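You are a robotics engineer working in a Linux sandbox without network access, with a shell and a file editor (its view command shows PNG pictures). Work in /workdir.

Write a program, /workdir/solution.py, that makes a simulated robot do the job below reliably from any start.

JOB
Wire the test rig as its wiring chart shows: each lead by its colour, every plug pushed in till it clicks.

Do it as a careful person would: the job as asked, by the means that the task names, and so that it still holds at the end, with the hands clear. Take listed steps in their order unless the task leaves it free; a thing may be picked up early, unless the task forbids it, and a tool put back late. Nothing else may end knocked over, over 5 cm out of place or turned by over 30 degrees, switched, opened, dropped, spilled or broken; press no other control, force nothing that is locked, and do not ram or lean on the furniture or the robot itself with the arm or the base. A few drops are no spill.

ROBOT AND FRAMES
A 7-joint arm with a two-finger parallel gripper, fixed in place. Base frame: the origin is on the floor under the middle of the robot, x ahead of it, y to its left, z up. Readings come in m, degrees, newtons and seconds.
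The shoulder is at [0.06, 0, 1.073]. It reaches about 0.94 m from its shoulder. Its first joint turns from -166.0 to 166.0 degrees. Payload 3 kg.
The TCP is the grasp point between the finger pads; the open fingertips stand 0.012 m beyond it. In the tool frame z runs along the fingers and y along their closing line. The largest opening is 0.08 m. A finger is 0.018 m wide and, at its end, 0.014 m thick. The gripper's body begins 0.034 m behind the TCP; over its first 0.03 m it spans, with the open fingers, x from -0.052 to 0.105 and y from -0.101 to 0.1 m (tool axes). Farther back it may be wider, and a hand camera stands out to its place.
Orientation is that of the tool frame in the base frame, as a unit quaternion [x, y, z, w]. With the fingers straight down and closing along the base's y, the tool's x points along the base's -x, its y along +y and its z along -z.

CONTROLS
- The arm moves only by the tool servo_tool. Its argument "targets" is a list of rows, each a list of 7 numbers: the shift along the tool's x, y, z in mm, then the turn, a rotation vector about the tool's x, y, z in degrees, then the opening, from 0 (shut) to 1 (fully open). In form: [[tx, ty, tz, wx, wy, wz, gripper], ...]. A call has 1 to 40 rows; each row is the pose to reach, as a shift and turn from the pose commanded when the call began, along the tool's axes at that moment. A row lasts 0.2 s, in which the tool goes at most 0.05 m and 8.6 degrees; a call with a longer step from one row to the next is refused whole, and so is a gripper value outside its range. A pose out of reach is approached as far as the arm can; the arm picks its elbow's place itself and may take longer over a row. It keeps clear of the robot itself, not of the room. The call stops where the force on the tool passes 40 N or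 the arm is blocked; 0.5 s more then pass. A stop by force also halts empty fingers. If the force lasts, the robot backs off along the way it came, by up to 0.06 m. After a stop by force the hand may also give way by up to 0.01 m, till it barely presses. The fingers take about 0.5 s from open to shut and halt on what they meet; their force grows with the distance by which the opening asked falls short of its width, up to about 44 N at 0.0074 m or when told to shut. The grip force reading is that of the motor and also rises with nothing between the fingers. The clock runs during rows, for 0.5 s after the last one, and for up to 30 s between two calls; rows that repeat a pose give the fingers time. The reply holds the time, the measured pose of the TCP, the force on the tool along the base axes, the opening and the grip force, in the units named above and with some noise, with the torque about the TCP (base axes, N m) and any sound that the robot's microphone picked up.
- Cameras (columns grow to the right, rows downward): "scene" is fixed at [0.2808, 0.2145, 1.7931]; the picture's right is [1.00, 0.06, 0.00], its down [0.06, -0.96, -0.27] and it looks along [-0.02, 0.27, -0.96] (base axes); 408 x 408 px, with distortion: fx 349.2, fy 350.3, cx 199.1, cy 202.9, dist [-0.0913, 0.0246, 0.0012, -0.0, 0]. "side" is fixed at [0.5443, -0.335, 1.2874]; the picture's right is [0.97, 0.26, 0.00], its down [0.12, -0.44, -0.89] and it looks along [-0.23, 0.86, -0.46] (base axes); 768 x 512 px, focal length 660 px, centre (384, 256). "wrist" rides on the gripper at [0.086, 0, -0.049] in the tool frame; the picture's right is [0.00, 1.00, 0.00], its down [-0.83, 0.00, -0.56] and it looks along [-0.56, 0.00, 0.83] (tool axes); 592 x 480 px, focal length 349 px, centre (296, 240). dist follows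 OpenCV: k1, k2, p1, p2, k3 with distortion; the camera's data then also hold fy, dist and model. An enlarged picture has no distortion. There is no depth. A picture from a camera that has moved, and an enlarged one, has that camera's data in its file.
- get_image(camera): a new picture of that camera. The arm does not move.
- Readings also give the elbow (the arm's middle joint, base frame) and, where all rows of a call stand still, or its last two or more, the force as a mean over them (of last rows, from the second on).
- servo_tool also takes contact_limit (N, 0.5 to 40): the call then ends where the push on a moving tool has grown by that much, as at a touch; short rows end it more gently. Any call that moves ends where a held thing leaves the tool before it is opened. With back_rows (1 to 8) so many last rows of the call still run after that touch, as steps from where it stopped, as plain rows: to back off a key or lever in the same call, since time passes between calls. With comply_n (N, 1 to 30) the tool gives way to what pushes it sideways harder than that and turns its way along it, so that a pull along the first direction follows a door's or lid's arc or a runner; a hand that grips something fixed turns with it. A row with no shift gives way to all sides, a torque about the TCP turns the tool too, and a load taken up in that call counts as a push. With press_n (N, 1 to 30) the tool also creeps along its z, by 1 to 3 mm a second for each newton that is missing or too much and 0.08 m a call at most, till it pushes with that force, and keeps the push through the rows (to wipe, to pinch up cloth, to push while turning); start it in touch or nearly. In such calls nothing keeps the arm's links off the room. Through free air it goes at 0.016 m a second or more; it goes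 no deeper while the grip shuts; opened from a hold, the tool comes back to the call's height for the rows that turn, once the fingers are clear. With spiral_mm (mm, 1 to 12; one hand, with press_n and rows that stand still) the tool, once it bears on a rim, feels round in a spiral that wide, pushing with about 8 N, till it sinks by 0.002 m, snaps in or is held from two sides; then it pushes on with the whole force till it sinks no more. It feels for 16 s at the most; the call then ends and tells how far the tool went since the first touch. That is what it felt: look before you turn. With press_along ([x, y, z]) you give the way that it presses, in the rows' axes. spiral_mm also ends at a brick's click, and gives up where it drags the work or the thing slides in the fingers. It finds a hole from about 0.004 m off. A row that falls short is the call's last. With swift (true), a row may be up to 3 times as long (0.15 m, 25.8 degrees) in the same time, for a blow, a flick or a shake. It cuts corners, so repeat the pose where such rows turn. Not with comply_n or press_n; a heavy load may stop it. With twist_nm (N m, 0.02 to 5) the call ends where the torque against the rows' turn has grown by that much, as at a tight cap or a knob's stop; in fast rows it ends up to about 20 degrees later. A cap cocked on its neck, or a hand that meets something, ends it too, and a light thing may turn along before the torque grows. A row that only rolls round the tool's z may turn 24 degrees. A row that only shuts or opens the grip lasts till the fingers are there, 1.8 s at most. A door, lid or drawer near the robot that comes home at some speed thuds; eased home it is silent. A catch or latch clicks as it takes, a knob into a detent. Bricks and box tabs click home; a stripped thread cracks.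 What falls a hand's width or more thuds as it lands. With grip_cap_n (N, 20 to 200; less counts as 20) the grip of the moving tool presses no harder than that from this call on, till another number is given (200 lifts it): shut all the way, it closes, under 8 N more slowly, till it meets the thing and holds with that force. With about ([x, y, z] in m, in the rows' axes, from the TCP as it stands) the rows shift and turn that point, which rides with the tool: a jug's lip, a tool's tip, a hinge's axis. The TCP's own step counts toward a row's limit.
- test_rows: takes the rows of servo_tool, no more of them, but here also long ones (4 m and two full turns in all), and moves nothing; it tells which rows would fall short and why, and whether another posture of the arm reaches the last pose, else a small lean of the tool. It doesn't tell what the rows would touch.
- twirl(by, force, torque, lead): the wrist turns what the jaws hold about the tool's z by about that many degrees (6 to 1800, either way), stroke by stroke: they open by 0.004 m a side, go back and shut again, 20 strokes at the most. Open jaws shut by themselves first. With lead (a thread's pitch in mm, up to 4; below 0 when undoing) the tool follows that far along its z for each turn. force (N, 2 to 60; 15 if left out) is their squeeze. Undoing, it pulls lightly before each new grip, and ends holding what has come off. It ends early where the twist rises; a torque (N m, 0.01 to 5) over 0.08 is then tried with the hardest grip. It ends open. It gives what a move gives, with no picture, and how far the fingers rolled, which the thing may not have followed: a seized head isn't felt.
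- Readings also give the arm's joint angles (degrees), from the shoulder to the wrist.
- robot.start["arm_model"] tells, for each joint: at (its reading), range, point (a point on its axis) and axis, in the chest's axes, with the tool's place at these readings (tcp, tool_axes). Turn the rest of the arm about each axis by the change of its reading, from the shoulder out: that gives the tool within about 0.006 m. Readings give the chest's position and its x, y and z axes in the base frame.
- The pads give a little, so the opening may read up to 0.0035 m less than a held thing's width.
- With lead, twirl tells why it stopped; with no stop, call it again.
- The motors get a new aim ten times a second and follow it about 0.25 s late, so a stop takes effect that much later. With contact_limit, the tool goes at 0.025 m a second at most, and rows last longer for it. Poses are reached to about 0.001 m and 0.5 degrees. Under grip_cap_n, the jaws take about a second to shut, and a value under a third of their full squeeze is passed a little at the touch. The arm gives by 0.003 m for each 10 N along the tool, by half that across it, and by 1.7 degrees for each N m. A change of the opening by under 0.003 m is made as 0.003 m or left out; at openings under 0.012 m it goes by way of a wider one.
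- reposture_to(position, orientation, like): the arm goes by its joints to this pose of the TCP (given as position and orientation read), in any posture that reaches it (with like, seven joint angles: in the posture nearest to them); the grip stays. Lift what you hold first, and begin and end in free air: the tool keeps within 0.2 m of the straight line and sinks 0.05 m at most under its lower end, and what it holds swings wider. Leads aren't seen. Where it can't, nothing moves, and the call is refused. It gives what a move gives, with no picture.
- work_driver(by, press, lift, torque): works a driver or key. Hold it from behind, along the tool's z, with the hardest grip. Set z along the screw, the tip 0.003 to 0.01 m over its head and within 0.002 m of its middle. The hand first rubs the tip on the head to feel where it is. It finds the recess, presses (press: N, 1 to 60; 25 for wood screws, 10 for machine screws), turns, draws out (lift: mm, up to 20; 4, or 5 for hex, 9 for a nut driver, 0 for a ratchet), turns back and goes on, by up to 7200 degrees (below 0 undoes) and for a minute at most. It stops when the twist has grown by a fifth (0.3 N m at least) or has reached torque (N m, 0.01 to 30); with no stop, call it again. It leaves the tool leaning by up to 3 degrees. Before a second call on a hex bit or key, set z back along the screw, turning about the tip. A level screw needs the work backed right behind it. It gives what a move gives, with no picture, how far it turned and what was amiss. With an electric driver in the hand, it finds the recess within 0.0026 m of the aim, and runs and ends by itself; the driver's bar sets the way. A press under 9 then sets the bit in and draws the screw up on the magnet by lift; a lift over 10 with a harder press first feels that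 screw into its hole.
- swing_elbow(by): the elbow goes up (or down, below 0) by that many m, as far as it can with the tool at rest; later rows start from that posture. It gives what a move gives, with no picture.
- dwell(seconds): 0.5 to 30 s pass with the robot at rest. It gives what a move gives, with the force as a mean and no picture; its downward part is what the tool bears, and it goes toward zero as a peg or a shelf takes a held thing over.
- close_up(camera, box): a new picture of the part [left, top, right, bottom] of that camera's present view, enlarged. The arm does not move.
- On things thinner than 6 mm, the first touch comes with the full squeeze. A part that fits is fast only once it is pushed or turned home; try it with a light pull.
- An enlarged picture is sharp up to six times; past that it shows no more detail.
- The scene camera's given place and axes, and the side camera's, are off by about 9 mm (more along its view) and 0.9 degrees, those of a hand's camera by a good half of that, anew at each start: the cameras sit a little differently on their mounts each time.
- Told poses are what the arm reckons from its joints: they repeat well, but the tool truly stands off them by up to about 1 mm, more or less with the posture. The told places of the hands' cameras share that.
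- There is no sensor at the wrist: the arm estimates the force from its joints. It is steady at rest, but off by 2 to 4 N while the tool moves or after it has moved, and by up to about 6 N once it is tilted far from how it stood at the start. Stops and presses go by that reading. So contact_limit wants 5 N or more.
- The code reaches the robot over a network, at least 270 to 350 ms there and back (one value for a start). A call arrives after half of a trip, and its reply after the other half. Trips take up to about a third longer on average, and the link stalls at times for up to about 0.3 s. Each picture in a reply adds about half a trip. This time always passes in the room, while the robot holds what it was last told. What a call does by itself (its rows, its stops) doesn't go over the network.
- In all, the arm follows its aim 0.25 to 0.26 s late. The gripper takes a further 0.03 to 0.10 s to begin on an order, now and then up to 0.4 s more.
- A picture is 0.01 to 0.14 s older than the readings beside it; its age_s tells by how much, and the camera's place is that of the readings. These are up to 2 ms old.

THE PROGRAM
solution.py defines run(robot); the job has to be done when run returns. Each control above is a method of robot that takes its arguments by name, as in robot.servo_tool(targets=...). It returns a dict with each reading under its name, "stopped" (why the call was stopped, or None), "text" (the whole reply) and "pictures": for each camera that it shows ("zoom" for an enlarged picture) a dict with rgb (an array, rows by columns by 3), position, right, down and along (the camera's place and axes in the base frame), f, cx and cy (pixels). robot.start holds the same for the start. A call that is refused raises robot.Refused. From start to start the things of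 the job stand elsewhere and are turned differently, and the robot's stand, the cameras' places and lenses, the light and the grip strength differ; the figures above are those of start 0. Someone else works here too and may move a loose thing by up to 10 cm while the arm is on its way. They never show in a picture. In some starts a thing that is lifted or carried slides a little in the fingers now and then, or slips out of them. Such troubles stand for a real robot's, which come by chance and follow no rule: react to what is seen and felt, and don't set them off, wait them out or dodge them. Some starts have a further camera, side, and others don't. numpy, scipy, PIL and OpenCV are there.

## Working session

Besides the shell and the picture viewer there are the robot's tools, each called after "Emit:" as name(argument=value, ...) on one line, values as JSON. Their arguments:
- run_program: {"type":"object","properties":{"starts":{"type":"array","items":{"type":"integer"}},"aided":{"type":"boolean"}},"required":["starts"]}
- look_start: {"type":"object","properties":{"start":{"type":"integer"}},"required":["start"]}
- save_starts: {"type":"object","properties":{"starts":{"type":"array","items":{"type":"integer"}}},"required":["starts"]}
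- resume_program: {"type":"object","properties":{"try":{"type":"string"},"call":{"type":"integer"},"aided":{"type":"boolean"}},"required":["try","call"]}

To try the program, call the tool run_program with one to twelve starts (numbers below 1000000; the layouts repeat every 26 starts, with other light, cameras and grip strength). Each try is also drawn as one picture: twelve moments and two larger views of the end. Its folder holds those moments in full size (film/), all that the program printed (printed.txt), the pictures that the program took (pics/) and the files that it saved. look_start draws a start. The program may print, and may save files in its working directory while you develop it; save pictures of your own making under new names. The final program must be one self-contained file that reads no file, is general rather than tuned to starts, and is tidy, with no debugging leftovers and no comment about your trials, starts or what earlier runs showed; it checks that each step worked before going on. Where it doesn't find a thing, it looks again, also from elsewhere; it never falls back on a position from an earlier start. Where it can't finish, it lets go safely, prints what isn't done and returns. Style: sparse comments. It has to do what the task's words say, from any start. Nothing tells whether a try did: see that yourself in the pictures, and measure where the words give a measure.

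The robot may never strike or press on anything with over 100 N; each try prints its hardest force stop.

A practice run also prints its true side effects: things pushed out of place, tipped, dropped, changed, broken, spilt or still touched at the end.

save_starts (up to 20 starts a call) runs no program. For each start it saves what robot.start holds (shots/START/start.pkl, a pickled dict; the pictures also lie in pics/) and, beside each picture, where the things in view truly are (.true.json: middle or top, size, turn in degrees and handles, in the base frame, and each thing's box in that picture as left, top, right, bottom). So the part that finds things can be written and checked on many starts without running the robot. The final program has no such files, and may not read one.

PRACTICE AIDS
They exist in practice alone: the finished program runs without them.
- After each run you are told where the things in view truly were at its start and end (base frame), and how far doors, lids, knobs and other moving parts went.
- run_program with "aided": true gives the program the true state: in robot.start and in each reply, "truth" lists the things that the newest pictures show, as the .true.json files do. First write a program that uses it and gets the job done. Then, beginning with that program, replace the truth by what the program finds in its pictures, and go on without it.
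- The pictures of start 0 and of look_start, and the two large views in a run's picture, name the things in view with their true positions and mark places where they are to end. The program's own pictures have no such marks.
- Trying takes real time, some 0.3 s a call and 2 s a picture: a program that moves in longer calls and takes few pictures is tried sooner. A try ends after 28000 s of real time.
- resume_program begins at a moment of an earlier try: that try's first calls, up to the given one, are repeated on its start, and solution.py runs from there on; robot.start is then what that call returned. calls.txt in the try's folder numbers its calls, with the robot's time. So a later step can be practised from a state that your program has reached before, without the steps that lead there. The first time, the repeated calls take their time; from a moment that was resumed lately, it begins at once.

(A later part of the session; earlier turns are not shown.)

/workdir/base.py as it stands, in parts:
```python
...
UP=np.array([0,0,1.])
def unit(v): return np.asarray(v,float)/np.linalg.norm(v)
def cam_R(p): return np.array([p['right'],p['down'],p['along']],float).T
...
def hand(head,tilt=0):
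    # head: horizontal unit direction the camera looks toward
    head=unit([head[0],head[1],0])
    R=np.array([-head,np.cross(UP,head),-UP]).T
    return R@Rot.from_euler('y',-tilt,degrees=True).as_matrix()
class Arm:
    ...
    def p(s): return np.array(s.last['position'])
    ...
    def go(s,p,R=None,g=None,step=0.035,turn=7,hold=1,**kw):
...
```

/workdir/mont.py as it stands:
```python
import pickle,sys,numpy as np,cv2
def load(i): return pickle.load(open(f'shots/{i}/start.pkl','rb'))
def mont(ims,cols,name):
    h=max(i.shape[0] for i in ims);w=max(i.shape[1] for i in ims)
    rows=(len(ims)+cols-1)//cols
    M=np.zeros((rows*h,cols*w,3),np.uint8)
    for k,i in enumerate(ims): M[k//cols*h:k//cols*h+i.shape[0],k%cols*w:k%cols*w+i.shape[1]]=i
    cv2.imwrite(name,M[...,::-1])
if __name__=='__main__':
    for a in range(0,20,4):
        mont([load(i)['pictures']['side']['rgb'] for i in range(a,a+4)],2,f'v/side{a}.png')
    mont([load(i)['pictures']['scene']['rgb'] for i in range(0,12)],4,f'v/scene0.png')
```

View /workdir/v/a.png

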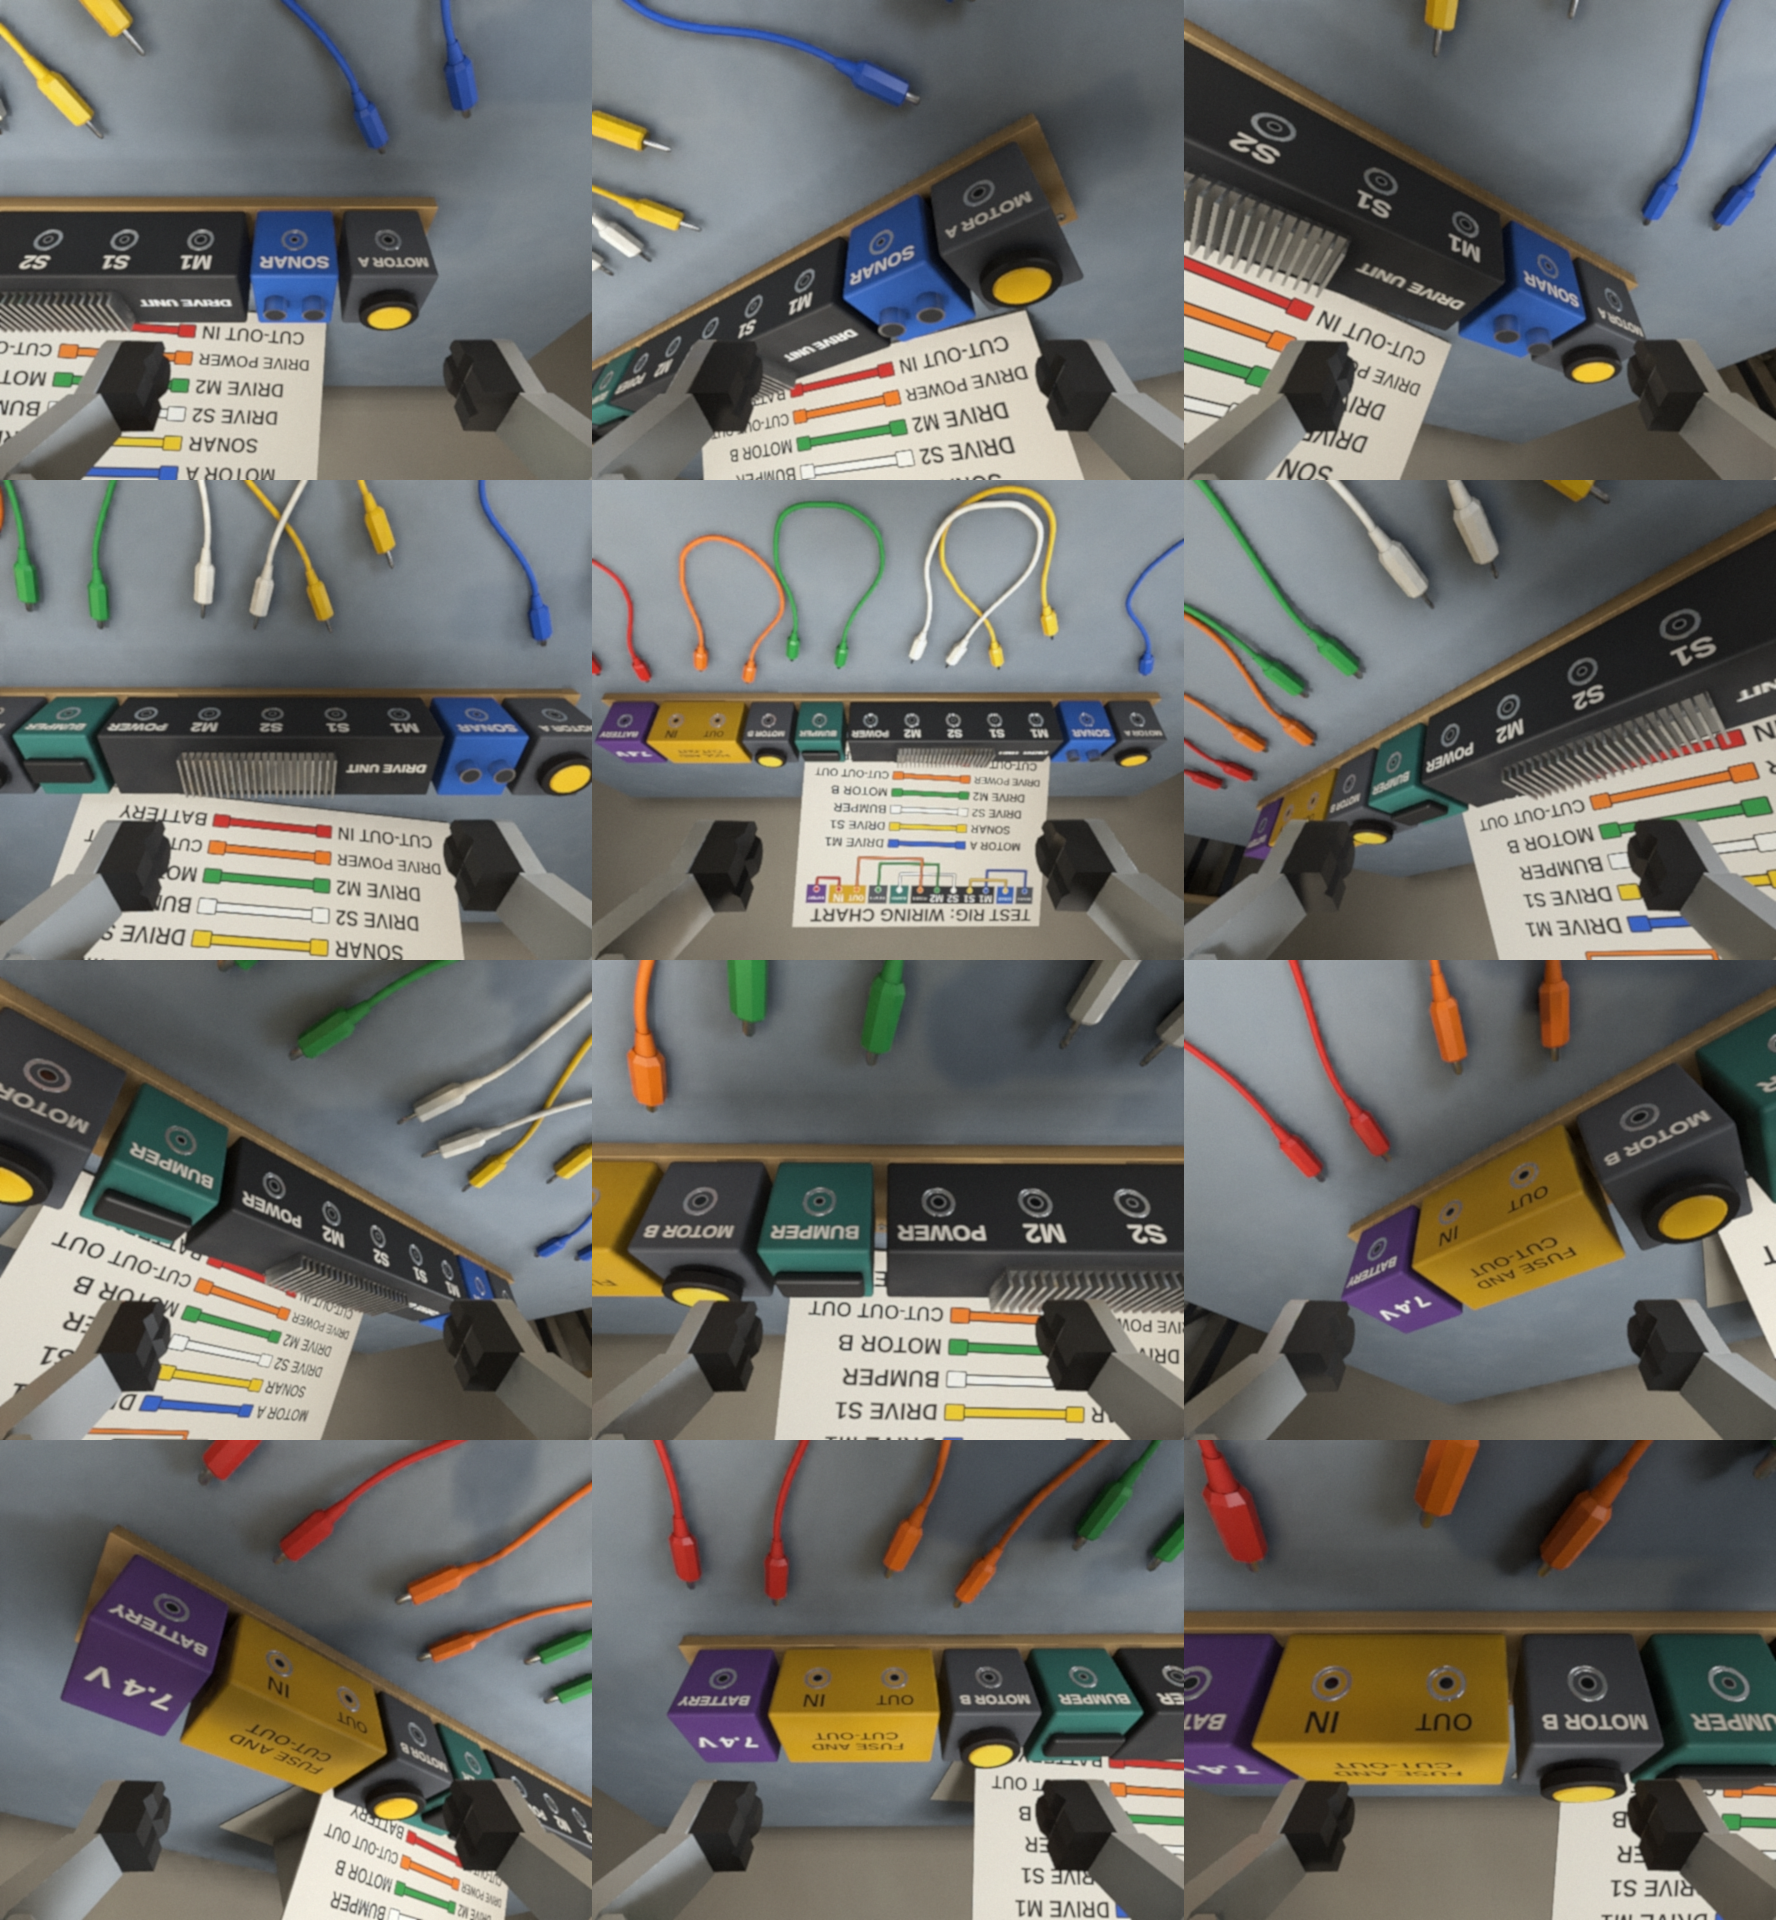

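View /workdir/v/b.png

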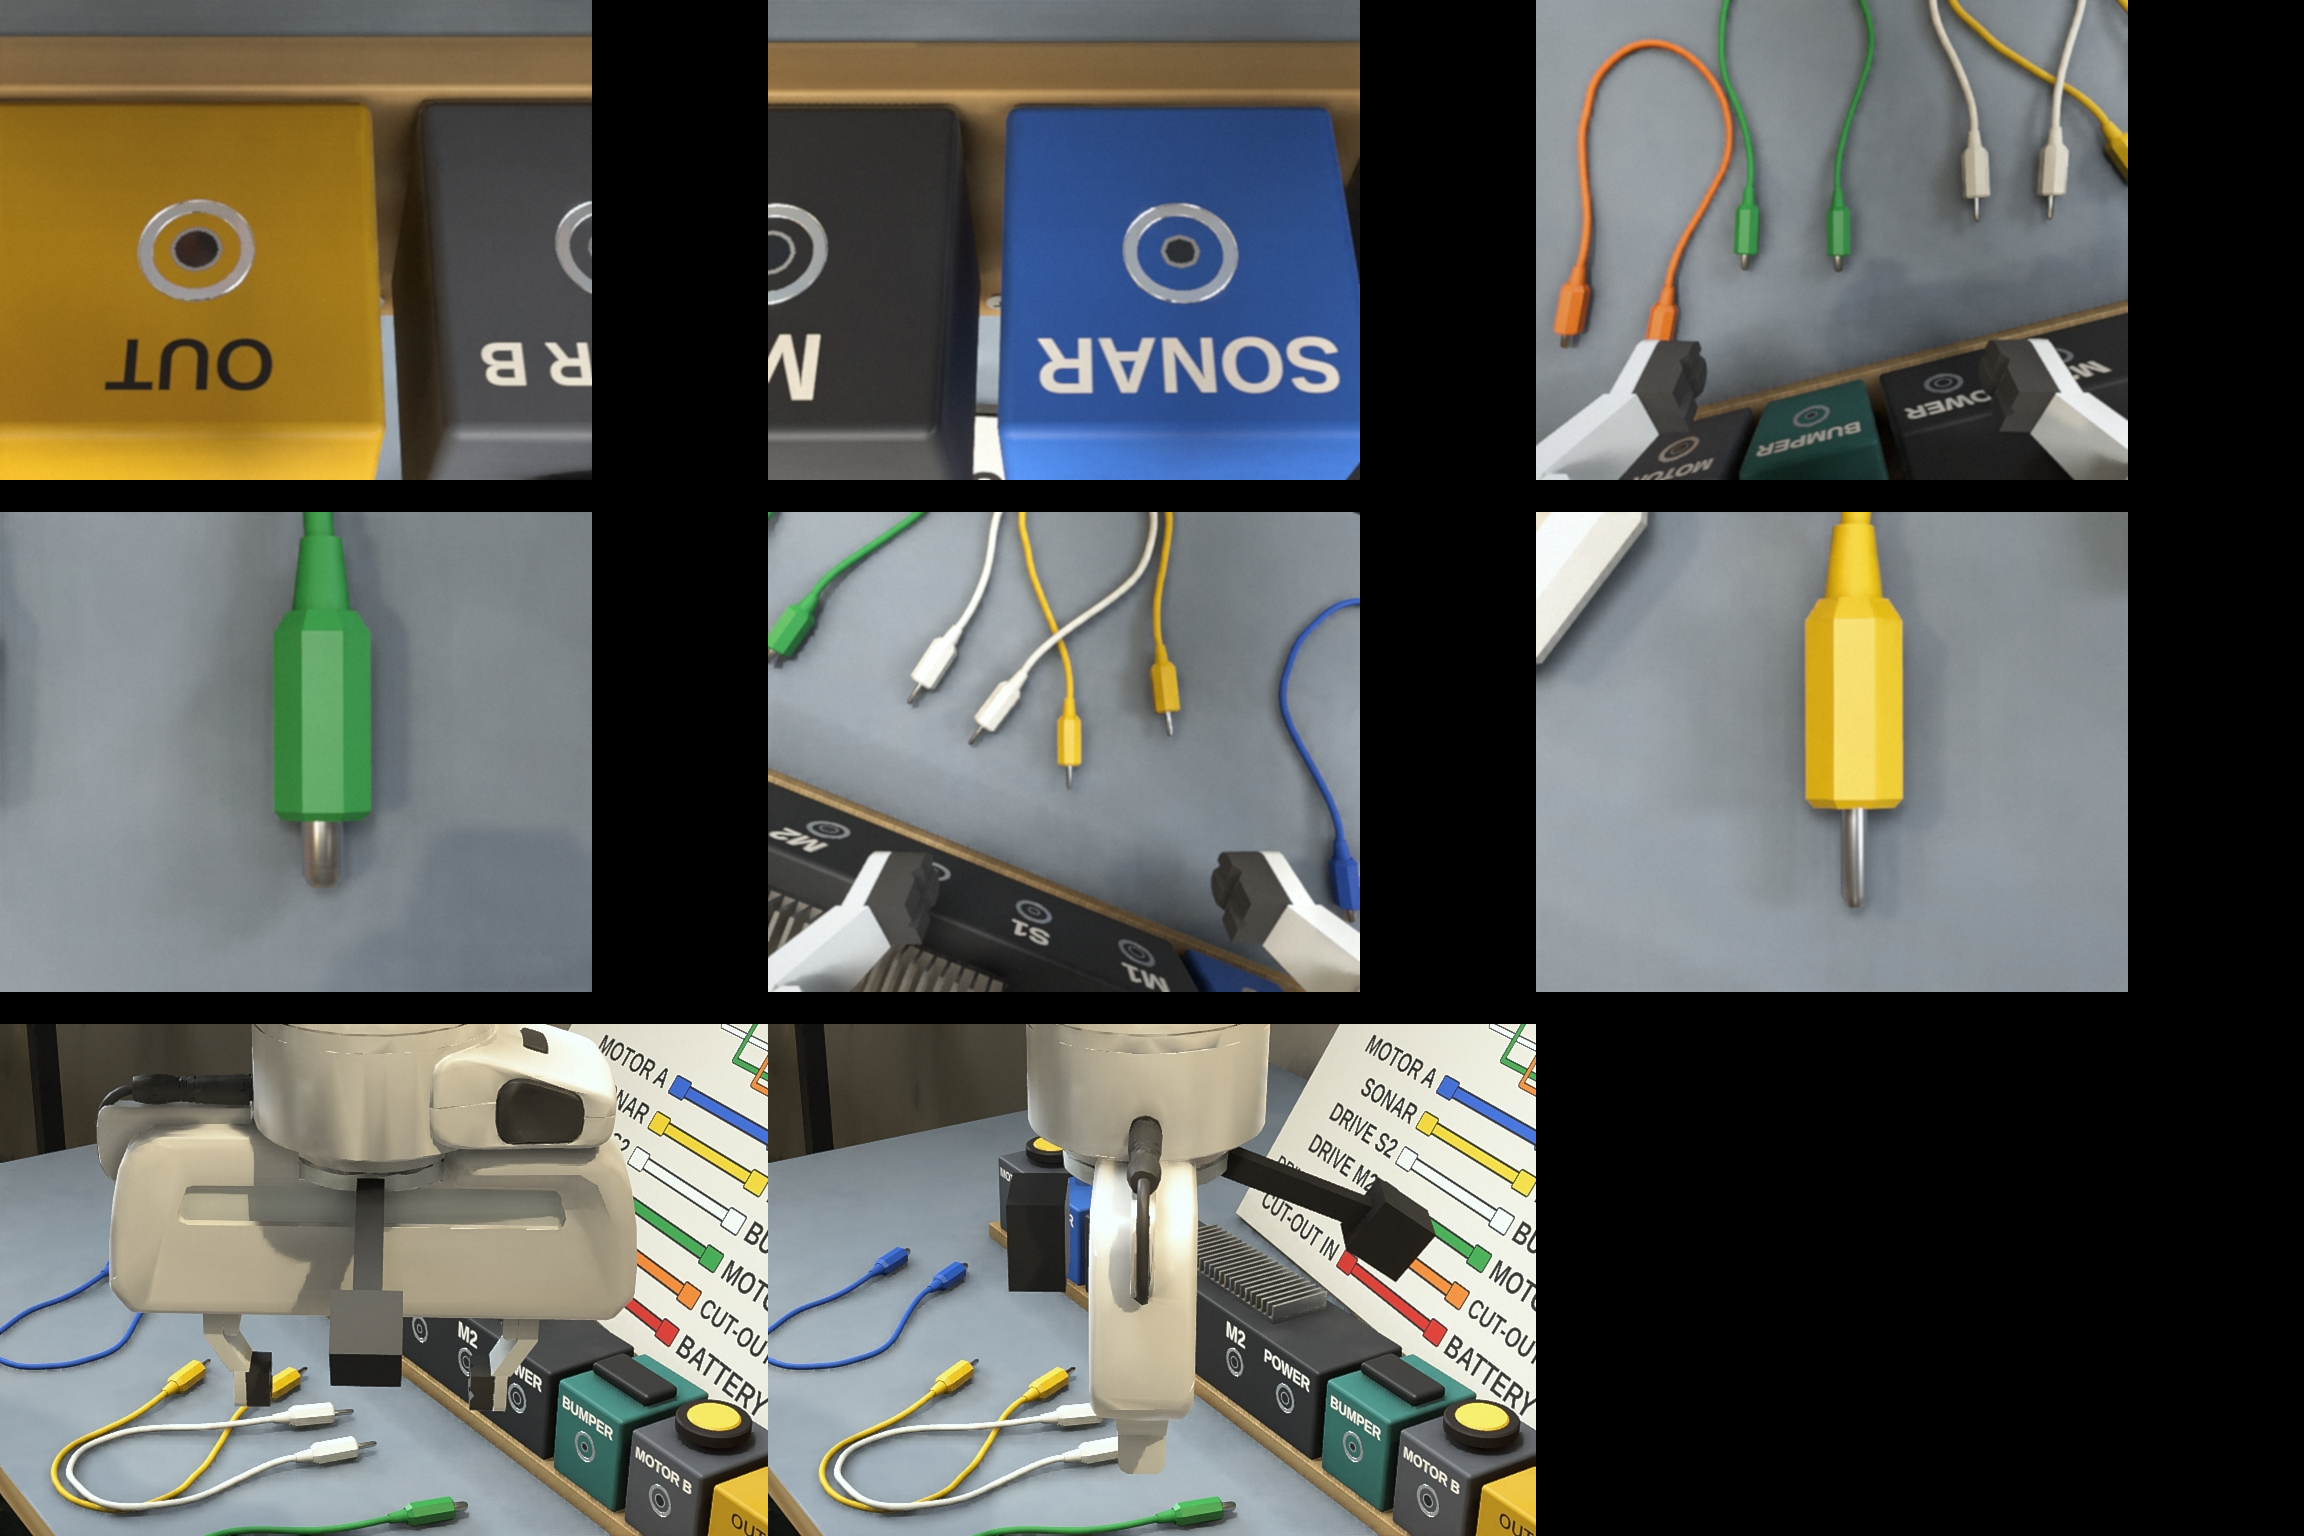

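```bash
cd /workdir; cat > ba0.py <<'E'
from mont import *
from base import *
from scipy.optimize import least_squares
L=pickle.load(open('runs/004_start0/log.pkl','rb'))
P=[list(l[1]['pictures'].values())[0] for l in L if l[0] in('cal','z')]
def cam(p,e):
    R=cam_R(p);return p['position']+R@e[:3],R@Rot.from_rotvec(e[3:]).as_matrix()
def proj(p,X,e):
    o,R=cam(p,e);c=(np.asarray(X)-o)@R;return c[...,:2]/c[...,2:]*p['f']+[p['cx']-.5,p['cy']-.5]
# hand-read seeds: view, socket, u, v
seed=[(0,0,388,240),(0,1,294,240),(0,2,200,239),(0,3,124,239),(0,4,48,239),
(1,0,978-592,192),(1,1,888-592,238),(1,2,805-592,281),(1,3,751-592,308),(1,4,701-592,334),
(2,0,1614-1184,301),(2,1,1547-1184,266),(2,2,1465-1184,225),(2,3,1380-1184,181),(2,4,1273-1184,127),
(8,11,1385-1184,1240-960),(8,10,1449-1184,1210-960),(8,9,1523-1184,1173-960),(8,8,1640-1184,1117-960),
(9,11,171,1607-1440),(9,10,279,1663-1440),(9,9,349,1698-1440),(9,8,412,1731-1440),
(7,8,701-592,1201-960),(7,7,819-592,1201-960),(7,6,939-592,1202-960),(7,5,1035-592,1202-960),(7,4,1131-592,1202-960),
(6,8,47,1075-960),(6,7,181,1140-960),(6,6,273,1185-960),(6,5,331,1213-960),(6,4,378,1238-960)]
seed+=[(4,11-k,x-592,240) for k,x in enumerate([625,676,718,769,820,870,912,954,995,1036,1086,1137])]
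def frame(x):
    u=np.array([np.cos(x[9]),np.sin(x[9]),0]);return x[6:9],u,np.cross(UP,u)
def sock(x):
    o,u,n=frame(x);return o+np.r_[0,x[10:21]][:,None]*u
def res(x,obs):
    S=sock(x);return np.concatenate([(proj(P[v],S[k],x[:6])-[a,b])*349/P[v]['f'] for v,k,a,b in obs]+[x[:3]/0.01*.3,x[3:6]/0.02*.3])
x=np.r_[np.zeros(6),0.2,0.79,0.77,-0.78,np.arange(1,12)*0.058]
r=least_squares(res,x,args=(seed,));x=r.x;print(x.round(4),r.fun.std())
def rect(p,x,k,half=0.014,s=0.0002):
    o,u,n=frame(x);g=np.arange(-half,half+s/2,s)
    X=sock(x)[k]+g[None,:,None]*u-g[:,None,None]*UP
    m=proj(p,X,x[:6]).astype(np.float32)
    if m.min()<0 or m[...,0].max()>591 or m[...,1].max()>479: return None
    return cv2.remap(p['rgb'],m[...,0],m[...,1],cv2.INTER_CUBIC)
if __name__=='__main__':
    ims=[i for p in P for k in range(12) if (i:=rect(p,x,k)) is not None]
    mont(ims,12,'v/a.png')
    for v,k in((12,9),(14,1)):
        i=rect(P[v],x,k);print(i[70,:,2 if k==9 else 0]);print(i[:,70,2 if k==9 else 0])
E
python3 ba0.py
```

```text
[-0.0025  0.0077 -0.0023 -0.0039 -0.0018  0.0024  0.2054  0.778   0.787
 -0.7845  0.0623  0.1276  0.1801  0.2322  0.2838  0.3358  0.3997  0.4644
  0.5277  0.5798  0.6418] 1.836136868894306
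[ 24  27  26  27  27  27  25  26  28  28  27  26  27  28  26  27  27  27
  25  29  29  25  26  26  26  32  48  81 121 143 142 144 145 144 144 143
 141 128  93  52  32  28  28  28  27  27  28  27  27  29  35  51  78 105
 113  91  49  31  31  32  31  32  33  32  32  32  34  33  32  31  29  29
  29  29  29  28  30  30  31  31  32  33  31  32  32  33  35  35  58  95
 119 112  88  56  39  29  26  27  27  27  24  24  27  29  44  85 135 151
 148 147 147 147 148 147 145 139 129 110  66  36  26  26  27  27  26  26
  26  27  27  27  26  28  26  25  26  25  26  25  25  26  25]
[ 27  27  26  25  26  26  27  27  26  26  27  26  27  27  27  28  29  28
  26  26  27  26  25  28  40  59  72  99 141 157 156 156 154 154 153 145
 120  77  45  31  27  27  29  28  26  25  26  28  29  32  44  67  97 115
 106  73  46  40  41  39  39  37  37  37  36  34  34  34  32  30  29  30
  33  31  30  30  30  31  32  31  31  35  32  34  34  34  48  80 106 110
  93  67  44  30  25  25  27  27  27  28  28  29  35  56  85 115 130 134
 133 132 132 133 136 143 157 151 106  56  34  28  25  26  27  28  28  26
  26  27  27  27  25  24  25  26  28  28  27  27  26  26  27]
[ 44  46  45  46  46  47  49  49  48  49  47  46  47  45  44  44  46  46
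  46  48  48  48  47  45  46  46  47  47  46  46  48  52  83 129 141 145
 149 150 151 150 146 146 150 146 115  69  47  44  43  44  45  44  45  47
  47  45  45  47  45  46  47  57  86 115 130 131 105  62  43  42  42  42
  40  42  43  42  43  43  44  42  42  43  43  44  42  42  43  45  51  83
 123 138 122  86  55  47  47  48  48  49  47  47  45  46  46  44  46  49
  47  45  52  95 149 160 159 159 160 158 160 159 157 145 126  83  51  47
  49  49  50  49  47  47  48  47  47  47  47  49  50  49  49]
[ 44  45  46  46  44  44  44  45  44  45  46  45  46  44  45  46  44  43
  43  44  44  44  45  51  83 135 157 153 150 150 151 149 149 150 147 124
  76  49  47  46  45  44  44  45  44  43  46  46  43  44  44  45  43  43
  44  55  81 114 134 132 111  75  48  42  43  43  42  42  43  43  42  42
  42  42  43  41  41  58  96 123 130 119  90  62  49  46  44  44  46  47
  46  47  46  44  45  45  44  45  45  52  91 150 179 169 157 155 152 151
 150 147 150 176 199 170 100  52  44  44  45  45  43  43  44  42  43  42
  42  44  45  44  43  43  42  42  41  42  43  43  43  43  44]
```

View /workdir/v/a.png

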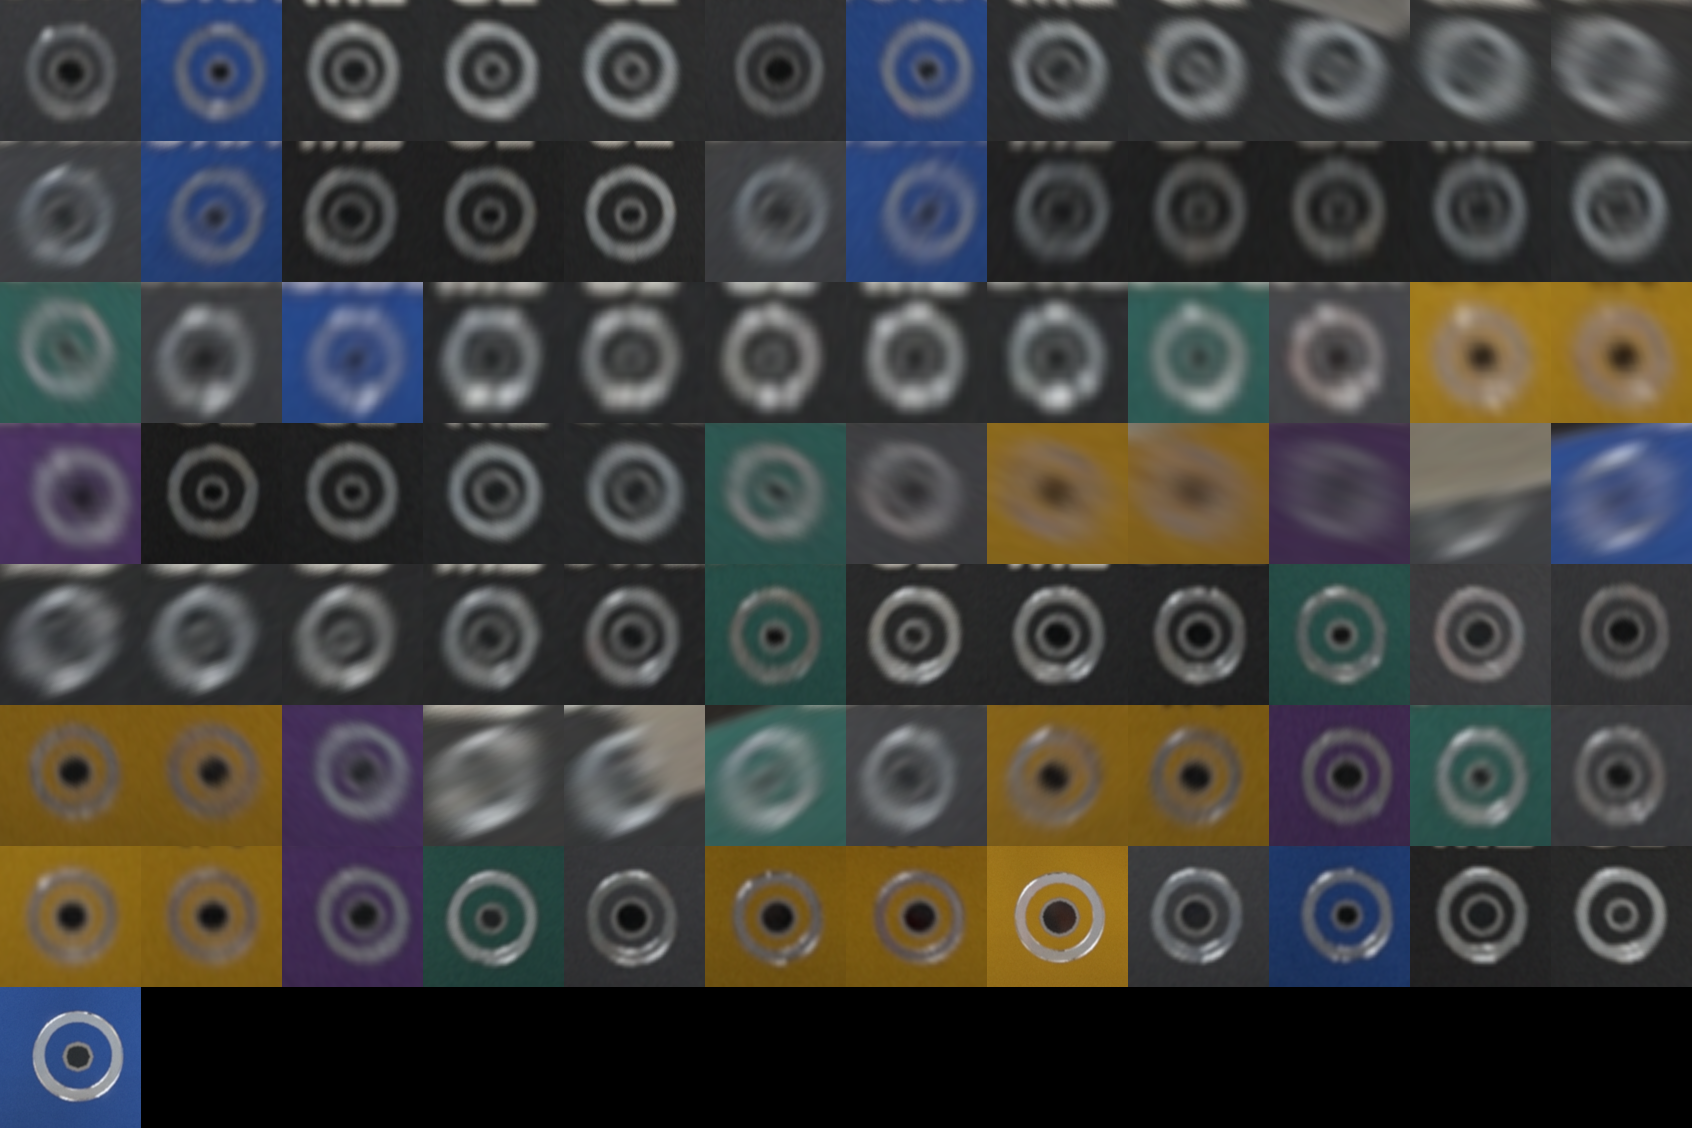

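```bash
cd /workdir; cat > ba1.py <<'E'
from ba0 import *
s=0.0002
def ringscore(im):
    g=np.arange(-55,56)*s;r=np.hypot(*np.meshgrid(g,g))
    ring=np.exp(-.5*((r-0.0078)/0.0010)**2);m=((r>0.005)&(r<0.0108)).astype(np.float32)
    f=im.min(2).astype(np.float32)
    return cv2.matchTemplate(f,ring.astype(np.float32),cv2.TM_CCOEFF_NORMED,mask=m)
def peak(c):
    i,j=np.unravel_index(np.argmax(c[1:-1,1:-1]),(c.shape[0]-2,c.shape[1]-2));i+=1;j+=1
    q=lambda a,b,d:0.5*(a-d)/(a-2*b+d)
    return j+q(*c[i,j-1:j+2])-(c.shape[1]-1)/2,i+q(*c[i-1:i+2,j])-(c.shape[0]-1)/2,c[i,j]
obs=[];o,u,n=frame(x)
for v,p in enumerate(P):
    for k in range(12):
        im=rect(p,x,k,0.016)
        if im is None: continue
        a,b,c=peak(ringscore(im));X=sock(x)[k]+a*s*u-b*s*UP
        d=X-p['position'];resol=np.linalg.norm(d)**2/(d@n)/p['f']
        if c>0.6 and resol<0.0014: obs.append((v,k,*proj(p,X,x[:6])))
print(len(obs))
def res2(y):
    S=y[6:].reshape(12,3);return np.concatenate([(proj(P[v],S[k],y[:6])-[a,b])*349/P[v]['f'] for v,k,a,b in obs]+[y[:3]/0.01*.3,y[3:6]/0.02*.3])
r=least_squares(res2,np.r_[x[:6],sock(x).ravel()]);y=r.x
print(y[:6].round(4),r.fun.std())
S=y[6:].reshape(12,3);print((np.c_[(S-S[0])@u,(S-S[0])@n,S[:,2]]*1000).round(2))
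for (v,k,a,b),e in zip(obs,r.fun.reshape(-1,2)): print(v,k,round(a),round(b),e.round(2))
pickle.dump(y,open('y0.pkl','wb'))
E
python3 ba1.py
```

```text
[-0.0025  0.0077 -0.0023 -0.0039 -0.0018  0.0024  0.2054  0.778   0.787
 -0.7845  0.0623  0.1276  0.1801  0.2322  0.2838  0.3358  0.3997  0.4644
  0.5277  0.5798  0.6418] 1.836136868894306
44
[-0.0031  0.0054 -0.0018 -0.0059 -0.002   0.0023] 0.21294470410802271
[[0.0000e+00 0.0000e+00 7.8587e+02]
 [6.3750e+01 6.1000e-01 7.8537e+02]
 [1.2774e+02 5.9000e-01 7.8541e+02]
 [1.7967e+02 5.2000e-01 7.8551e+02]
 [2.3166e+02 8.4000e-01 7.8512e+02]
 [2.8371e+02 9.5000e-01 7.8515e+02]
 [3.3579e+02 9.8000e-01 7.8521e+02]
 [3.9988e+02 5.8000e-01 7.8552e+02]
 [4.6393e+02 5.7000e-01 7.8534e+02]
 [5.2785e+02 5.3000e-01 7.8528e+02]
 [5.7984e+02 5.5000e-01 7.8545e+02]
 [6.4363e+02 5.5000e-01 7.8574e+02]]
0 0 388 240 [0.22 0.1 ]
0 1 294 239 [0.18 0.16]
0 2 200 239 [-0.07  0.11]
0 3 124 239 [-0.24  0.14]
0 4 48 239 [-0.   -0.08]
1 0 386 193 [-0.09  0.22]
1 1 289 242 [0.13 0.3 ]
1 2 212 280 [-0.1  0.3]
2 1 363 266 [0.41 0.49]
2 2 281 224 [0.07 0.4 ]
2 3 197 181 [0.13 0.34]
2 4 90 127 [-0.1   0.16]
5 3 495 144 [-0.02  0.1 ]
5 4 398 191 [-0.1  -0.17]
5 5 324 227 [0.02 0.02]
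5 6 266 255 [-0.07 -0.03]
6 5 331 254 [ 0.03 -0.17]
6 6 274 226 [-0.1 -0.2]
6 7 181 180 [ 0.17 -0.26]
7 4 540 243 [0.04 0.03]
7 5 443 242 [0.02 0.1 ]
7 6 346 242 [0.16 0.17]
7 7 227 241 [0.02 0.13]
7 8 108 241 [ 0.   -0.12]
8 8 455 157 [ 0.23 -0.28]
8 9 339 215 [ 0.07 -0.3 ]
8 10 266 252 [-0.19 -0.18]
9 9 348 258 [-0.22 -0.52]
9 10 279 223 [-0.13 -0.43]
9 11 172 167 [ 0.02 -0.14]
10 7 491 237 [-0.06  0.22]
10 8 397 237 [-0.18 -0.18]
10 9 302 237 [-0.11 -0.34]
10 10 225 238 [-0.02 -0.07]
10 11 131 238 [0.07 0.18]
11 8 403 243 [-0.23  0.35]
11 9 262 243 [0.06 0.34]
11 10 147 243 [0.3  0.47]
12 9 196 249 [0.12 0.38]
13 0 473 244 [ 0.01 -0.21]
13 1 335 244 [-0.25 -0.39]
13 2 196 244 [-0.01 -0.52]
13 3 83 245 [-0.03 -0.39]
14 1 412 252 [-0.21 -0.21]
```

```bash
cd /workdir; python3 -c "
import pickle;y=pickle.load(open('y0.pkl','rb'));print(y[6:].reshape(12,3).round(5).tolist())" > /tmp/S; cat base.py > solution.py; echo "S=np.array($(cat /tmp/S))" >> solution.py; cat >> solution.py <<'E'
def proj(p,X):
    c=(np.asarray(X)-p['position'])@cam_R(p);return c[...,:2]/c[...,2:]*p['f']+[p['cx'],p['cy']]
def run(robot):
    a=Arm(robot);log=[]
    u=unit((S[-1]-S[0])*[1,1,0]);n=np.cross(UP,u);F=np.array([u,n,UP])
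    side=robot.start['pictures']['side']
    def pic(tag,box=None,cam='wrist'):
        r=robot.get_image(camera=cam) if box is None else robot.close_up(camera=cam,box=[int(b) for b in box])
        log.append((tag,r,a.last['position'],a.last['orientation']))
        return r
    def show(t,k):
        r=a.last
        print(t,r['time'],((a.p-S[k])@F.T*1000).round(1),(F@r['ft_force']).round(1),r['grip_width'],r['grip_force'],r['stopped'],{k:v for k,v in r.items() if k not in('stopped','text','time','position','orientation','ft_force','torque','grip_width','grip_force','joint angles','elbow',"joints allow a turn about the tool's z of",'chest position','chest axes','truth','pictures')})
    for name,k,pin in (('blue',0,0.010),('blue',2,0.010),('white',7,0.014),('white',4,0.014)):
        T=[t for t in pic('side',cam='side')['truth'] if t['name']==name+' plug' and t['centre'][2]<0.77];print(T)
        t=min(T,key=lambda t:np.linalg.norm(t['centre']-S[k]))
        yaw=np.radians(t['yaw']);h=np.array([-np.sin(yaw),np.cos(yaw),0])
        c=np.array(t['centre'])-h*(pin-0.01)/2-h*0.002;c[2]=0.7465
        R=hand(h,12)
        a.go(c+UP*0.07,R,g=0.35);show('above',k)
        a.go(c+UP*0.015,R);a.go(c+UP*0.008,R,contact_limit=6);show('down',k)
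        a.go(a.p,g=0,hold=2);show('shut',k)
        off=a.R.T@(c-a.p);off[1]=0;ax=a.R.T@h;print(off,ax)
        pic('held',[196,260,396,422])
        a.go(a.p+UP*0.04-h*0.01);show('lift',k)
        R=hand(n,12);goal=S[k]-n*(0.016+pin)-R@off
        a.go(goal-n*0.02,R,step=0.02);show('front',k)
        pic('front');pic('frontz',[196,260,396,422])
        for i in range(3):
            a.go(goal-n*0.003,R);show('near',k);print((a.p-goal)@F.T*1000,Rot.from_matrix(a.R.T@R).as_rotvec(degrees=True))
        c2=proj(side,S[k]-n*0.02);pic('sidez',[c2[0]-60,c2[1]-50,c2[0]+60,c2[1]+30],'side')
        for i in range(14):
            a.go(a.p+n*0.002,hold=2);show('in',k)
            if F[1]@a.last['ft_force']<-28 or 'click' in a.last['text']: break
        print(a.last['text'])
        pic('inz',[196,260,396,422]);pic('sidez',[c2[0]-60,c2[1]-50,c2[0]+60,c2[1]+30],'side')
        a.go(a.p,g=0.35,hold=2);show('open',k)
        a.go(a.p+UP*0.07-n*0.02);pic('after')
    pic('side',cam='side')
    pickle.dump(log,open('log.pkl','wb'))
E
```

```text
(no output)
```

Emit:
run_program(starts=[0], aided=true)

```text
start 0: the program ran to its end; ended at 141 s after 112 calls; force stops 0; side effects: none; picture: runs/005_start0/film.png
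truly, at the start (base frame, m): blue lead middle [0.121, 0.631, 0.743]; blue plug middle [0.122, 0.732, 0.746], turned -16.0 degrees; blue plug middle [0.172, 0.718, 0.746], turned -16.0 degrees; yellow lead middle [0.228, 0.485, 0.743]; yellow plug middle [0.224, 0.577, 0.746], turned -17.0 degrees; yellow plug middle [0.286, 0.583, 0.746], turned -23.0 degrees; white lead middle [0.244, 0.477, 0.745]; white plug middle [0.316, 0.548, 0.747], turned -61.0 degrees; white plug middle [0.34, 0.512, 0.746], turned -56.0 degrees; green lead middle [0.335, 0.389, 0.743]; green plug middle [0.407, 0.46, 0.746], turned -59.0 degrees; green plug middle [0.433, 0.415, 0.746], turned -62.0 degrees; orange lead middle [0.423, 0.343, 0.743]; orange plug middle [0.506, 0.402, 0.746], turned -70.0 degrees; orange plug middle [0.522, 0.353, 0.746], turned -70.0 degrees; red lead middle [0.52, 0.24, 0.743]
truly, at the end (base frame, m): blue lead middle [0.192, 0.661, 0.769]; blue plug middle [0.286, 0.676, 0.783], turned -45.0 degrees; blue plug middle [0.196, 0.766, 0.782], turned -43.0 degrees; yellow lead middle [0.228, 0.484, 0.743]; yellow plug middle [0.224, 0.577, 0.746], turned -17.0 degrees; yellow plug middle [0.286, 0.583, 0.747], turned -20.0 degrees; white lead middle [0.34, 0.468, 0.744]; white plug middle [0.35, 0.594, 0.747], turned -19.0 degrees; white plug middle [0.464, 0.477, 0.747], turned -68.0 degrees; green lead middle [0.336, 0.389, 0.743]; green plug middle [0.407, 0.46, 0.746], turned -59.0 degrees; green plug middle [0.433, 0.415, 0.747], turned -61.0 degrees; orange lead middle [0.423, 0.343, 0.743]; orange plug middle [0.506, 0.402, 0.746], turned -70.0 degrees; orange plug middle [0.522, 0.353, 0.746], turned -70.0 degrees; red lead middle [0.52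, 0.24, 0.743]
06], [-0.0006, -0.0006, 1.0]]
open 107.0 [  0.2 -28.9   6.9] [-0.9 -0.8  0.7] 0.0278 0.1 None {'mean force': [-1.32, -0.27, 0.57]}
[{'name': 'white plug', 'centre': [0.325, 0.545, 0.747], 'size': [0.013, 0.013, 0.052], 'yaw': -2.0, 'tilt': 90, 'foot_top_z': [0.741, 0.754]}, {'name': 'white plug', 'centre': [0.466, 0.477, 0.747], 'size': [0.013, 0.013, 0.052], 'yaw': -53.0, 'tilt': 90, 'foot_top_z': [0.739, 0.755]}]
above 112.1 [ 18.2 -82.4  32.7] [ 0.3 -0.3  1.2] 0.0278 0.1 None {}
down 114.9 [ 18.5 -82.8 -30.8] [-1.8 -0.7  1.5] 0.0278 0.1 None {}
shut 116.6 [ 18.6 -82.9 -30.9] [-1.8 -0.8  1.6] 0.0118 44.1 None {'mean force': [-1.88, 0.76, 1.49]}
[0.00219366 0.         0.00740689] [-0.97745224 -0.00587865  0.21107477]
lift 118.6 [ 26.3 -90.2   9.7] [-0.8 -0.1  0. ] 0.0118 43.8 None {}
front 121.1 [ -0.3 -48.6   7.3] [ 0.5 -0.8  0.3] 0.0118 43.9 None {}
near 123.5 [  0.  -33.2   7.8] [ 0.6 -0.8 -0.1] 0.0118 44.0 None {}
[ 0.01903545 -3.8186355   0.0788769 ] [ 0.15643409 -0.12565348 -0.08185219]
near 124.7 [ -0.1 -31.9   8. ] [-0.9 -1.6 -0.1] 0.0118 44.0 None {}
[-0.1201344  -2.54559514  0.2788769 ] [-0.10794504  0.25807805  0.09652011]
near 126.0 [  0.7 -32.6   7.7] [-0.9 -1.1  0.2] 0.0118 43.7 None {}
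[ 0.7271417  -3.25420168 -0.0211231 ] [ 0.16743013 -0.13019645  0.02336667]
in 127.9 [  0.4 -30.8   7.6] [-0.4 -0.8  0.7] 0.0118 44.5 None {'mean force': [-0.78, -0.25, 0.54]}
in 129.4 [  0.2 -30.    7.7] [ 0.1 -5.   1.6] 0.0118 43.7 None {'mean force': [-3.53, -3.51, 1.5]}
in 130.9 [  0.2 -30.    7.8] [  0.5 -12.    3.3] 0.0118 44.1 None {'mean force': [-7.99, -8.93, 3.29]}
in 132.3 [  0.2 -30.    7.8] [  1.5 -16.5   4.3] 0.0118 44.2 None {'mean force': [-10.58, -12.76, 4.32]}
in 133.8 [  0.1 -29.9   7.9] [  3.2 -25.6   6.5] 0.0118 44.4 None {'mean force': [-15.69, -20.42, 6.58]}
in 135.2 [ -0.  -29.9   7.9] [  4.  -29.6   7.5] 0.0118 43.8 None {'mean force': [-18.06, -23.9, 7.54]}
time: 135.2
position: [0.3485, 0.5923, 0.793]
orientation: [-0.382, 0.919, 0.038, 0.092]
ft_force: [-18.1, -23.8, 7.5]
mean force: [-18.06, -23.9, 7.54]
torque: [0.02, -0.2, -0.09]
grip_width: 0.0118
grip_force: 43.8
joint angles: [38.4, 44.0, 25.9, 106.2, -45.1, 28.7, 50.1]
elbow: [0.251, 0.1981, 1.2491]
joints allow a turn about the tool's z of: [130.0, -270.0]
chest position: [-0.0004, -0.0008, 1.0732]
chest axes: [[1.0, 0.0, 0.0005], [0.0, 1.0, 0.0007], [-0.0005, -0.0007, 1.0]]
open 138.4 [ -0.  -29.2   7.3] [-0.2 -1.1  0.9] 0.0278 0.0 None {'mean force': [-1.07, -0.63, 0.9]}
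```

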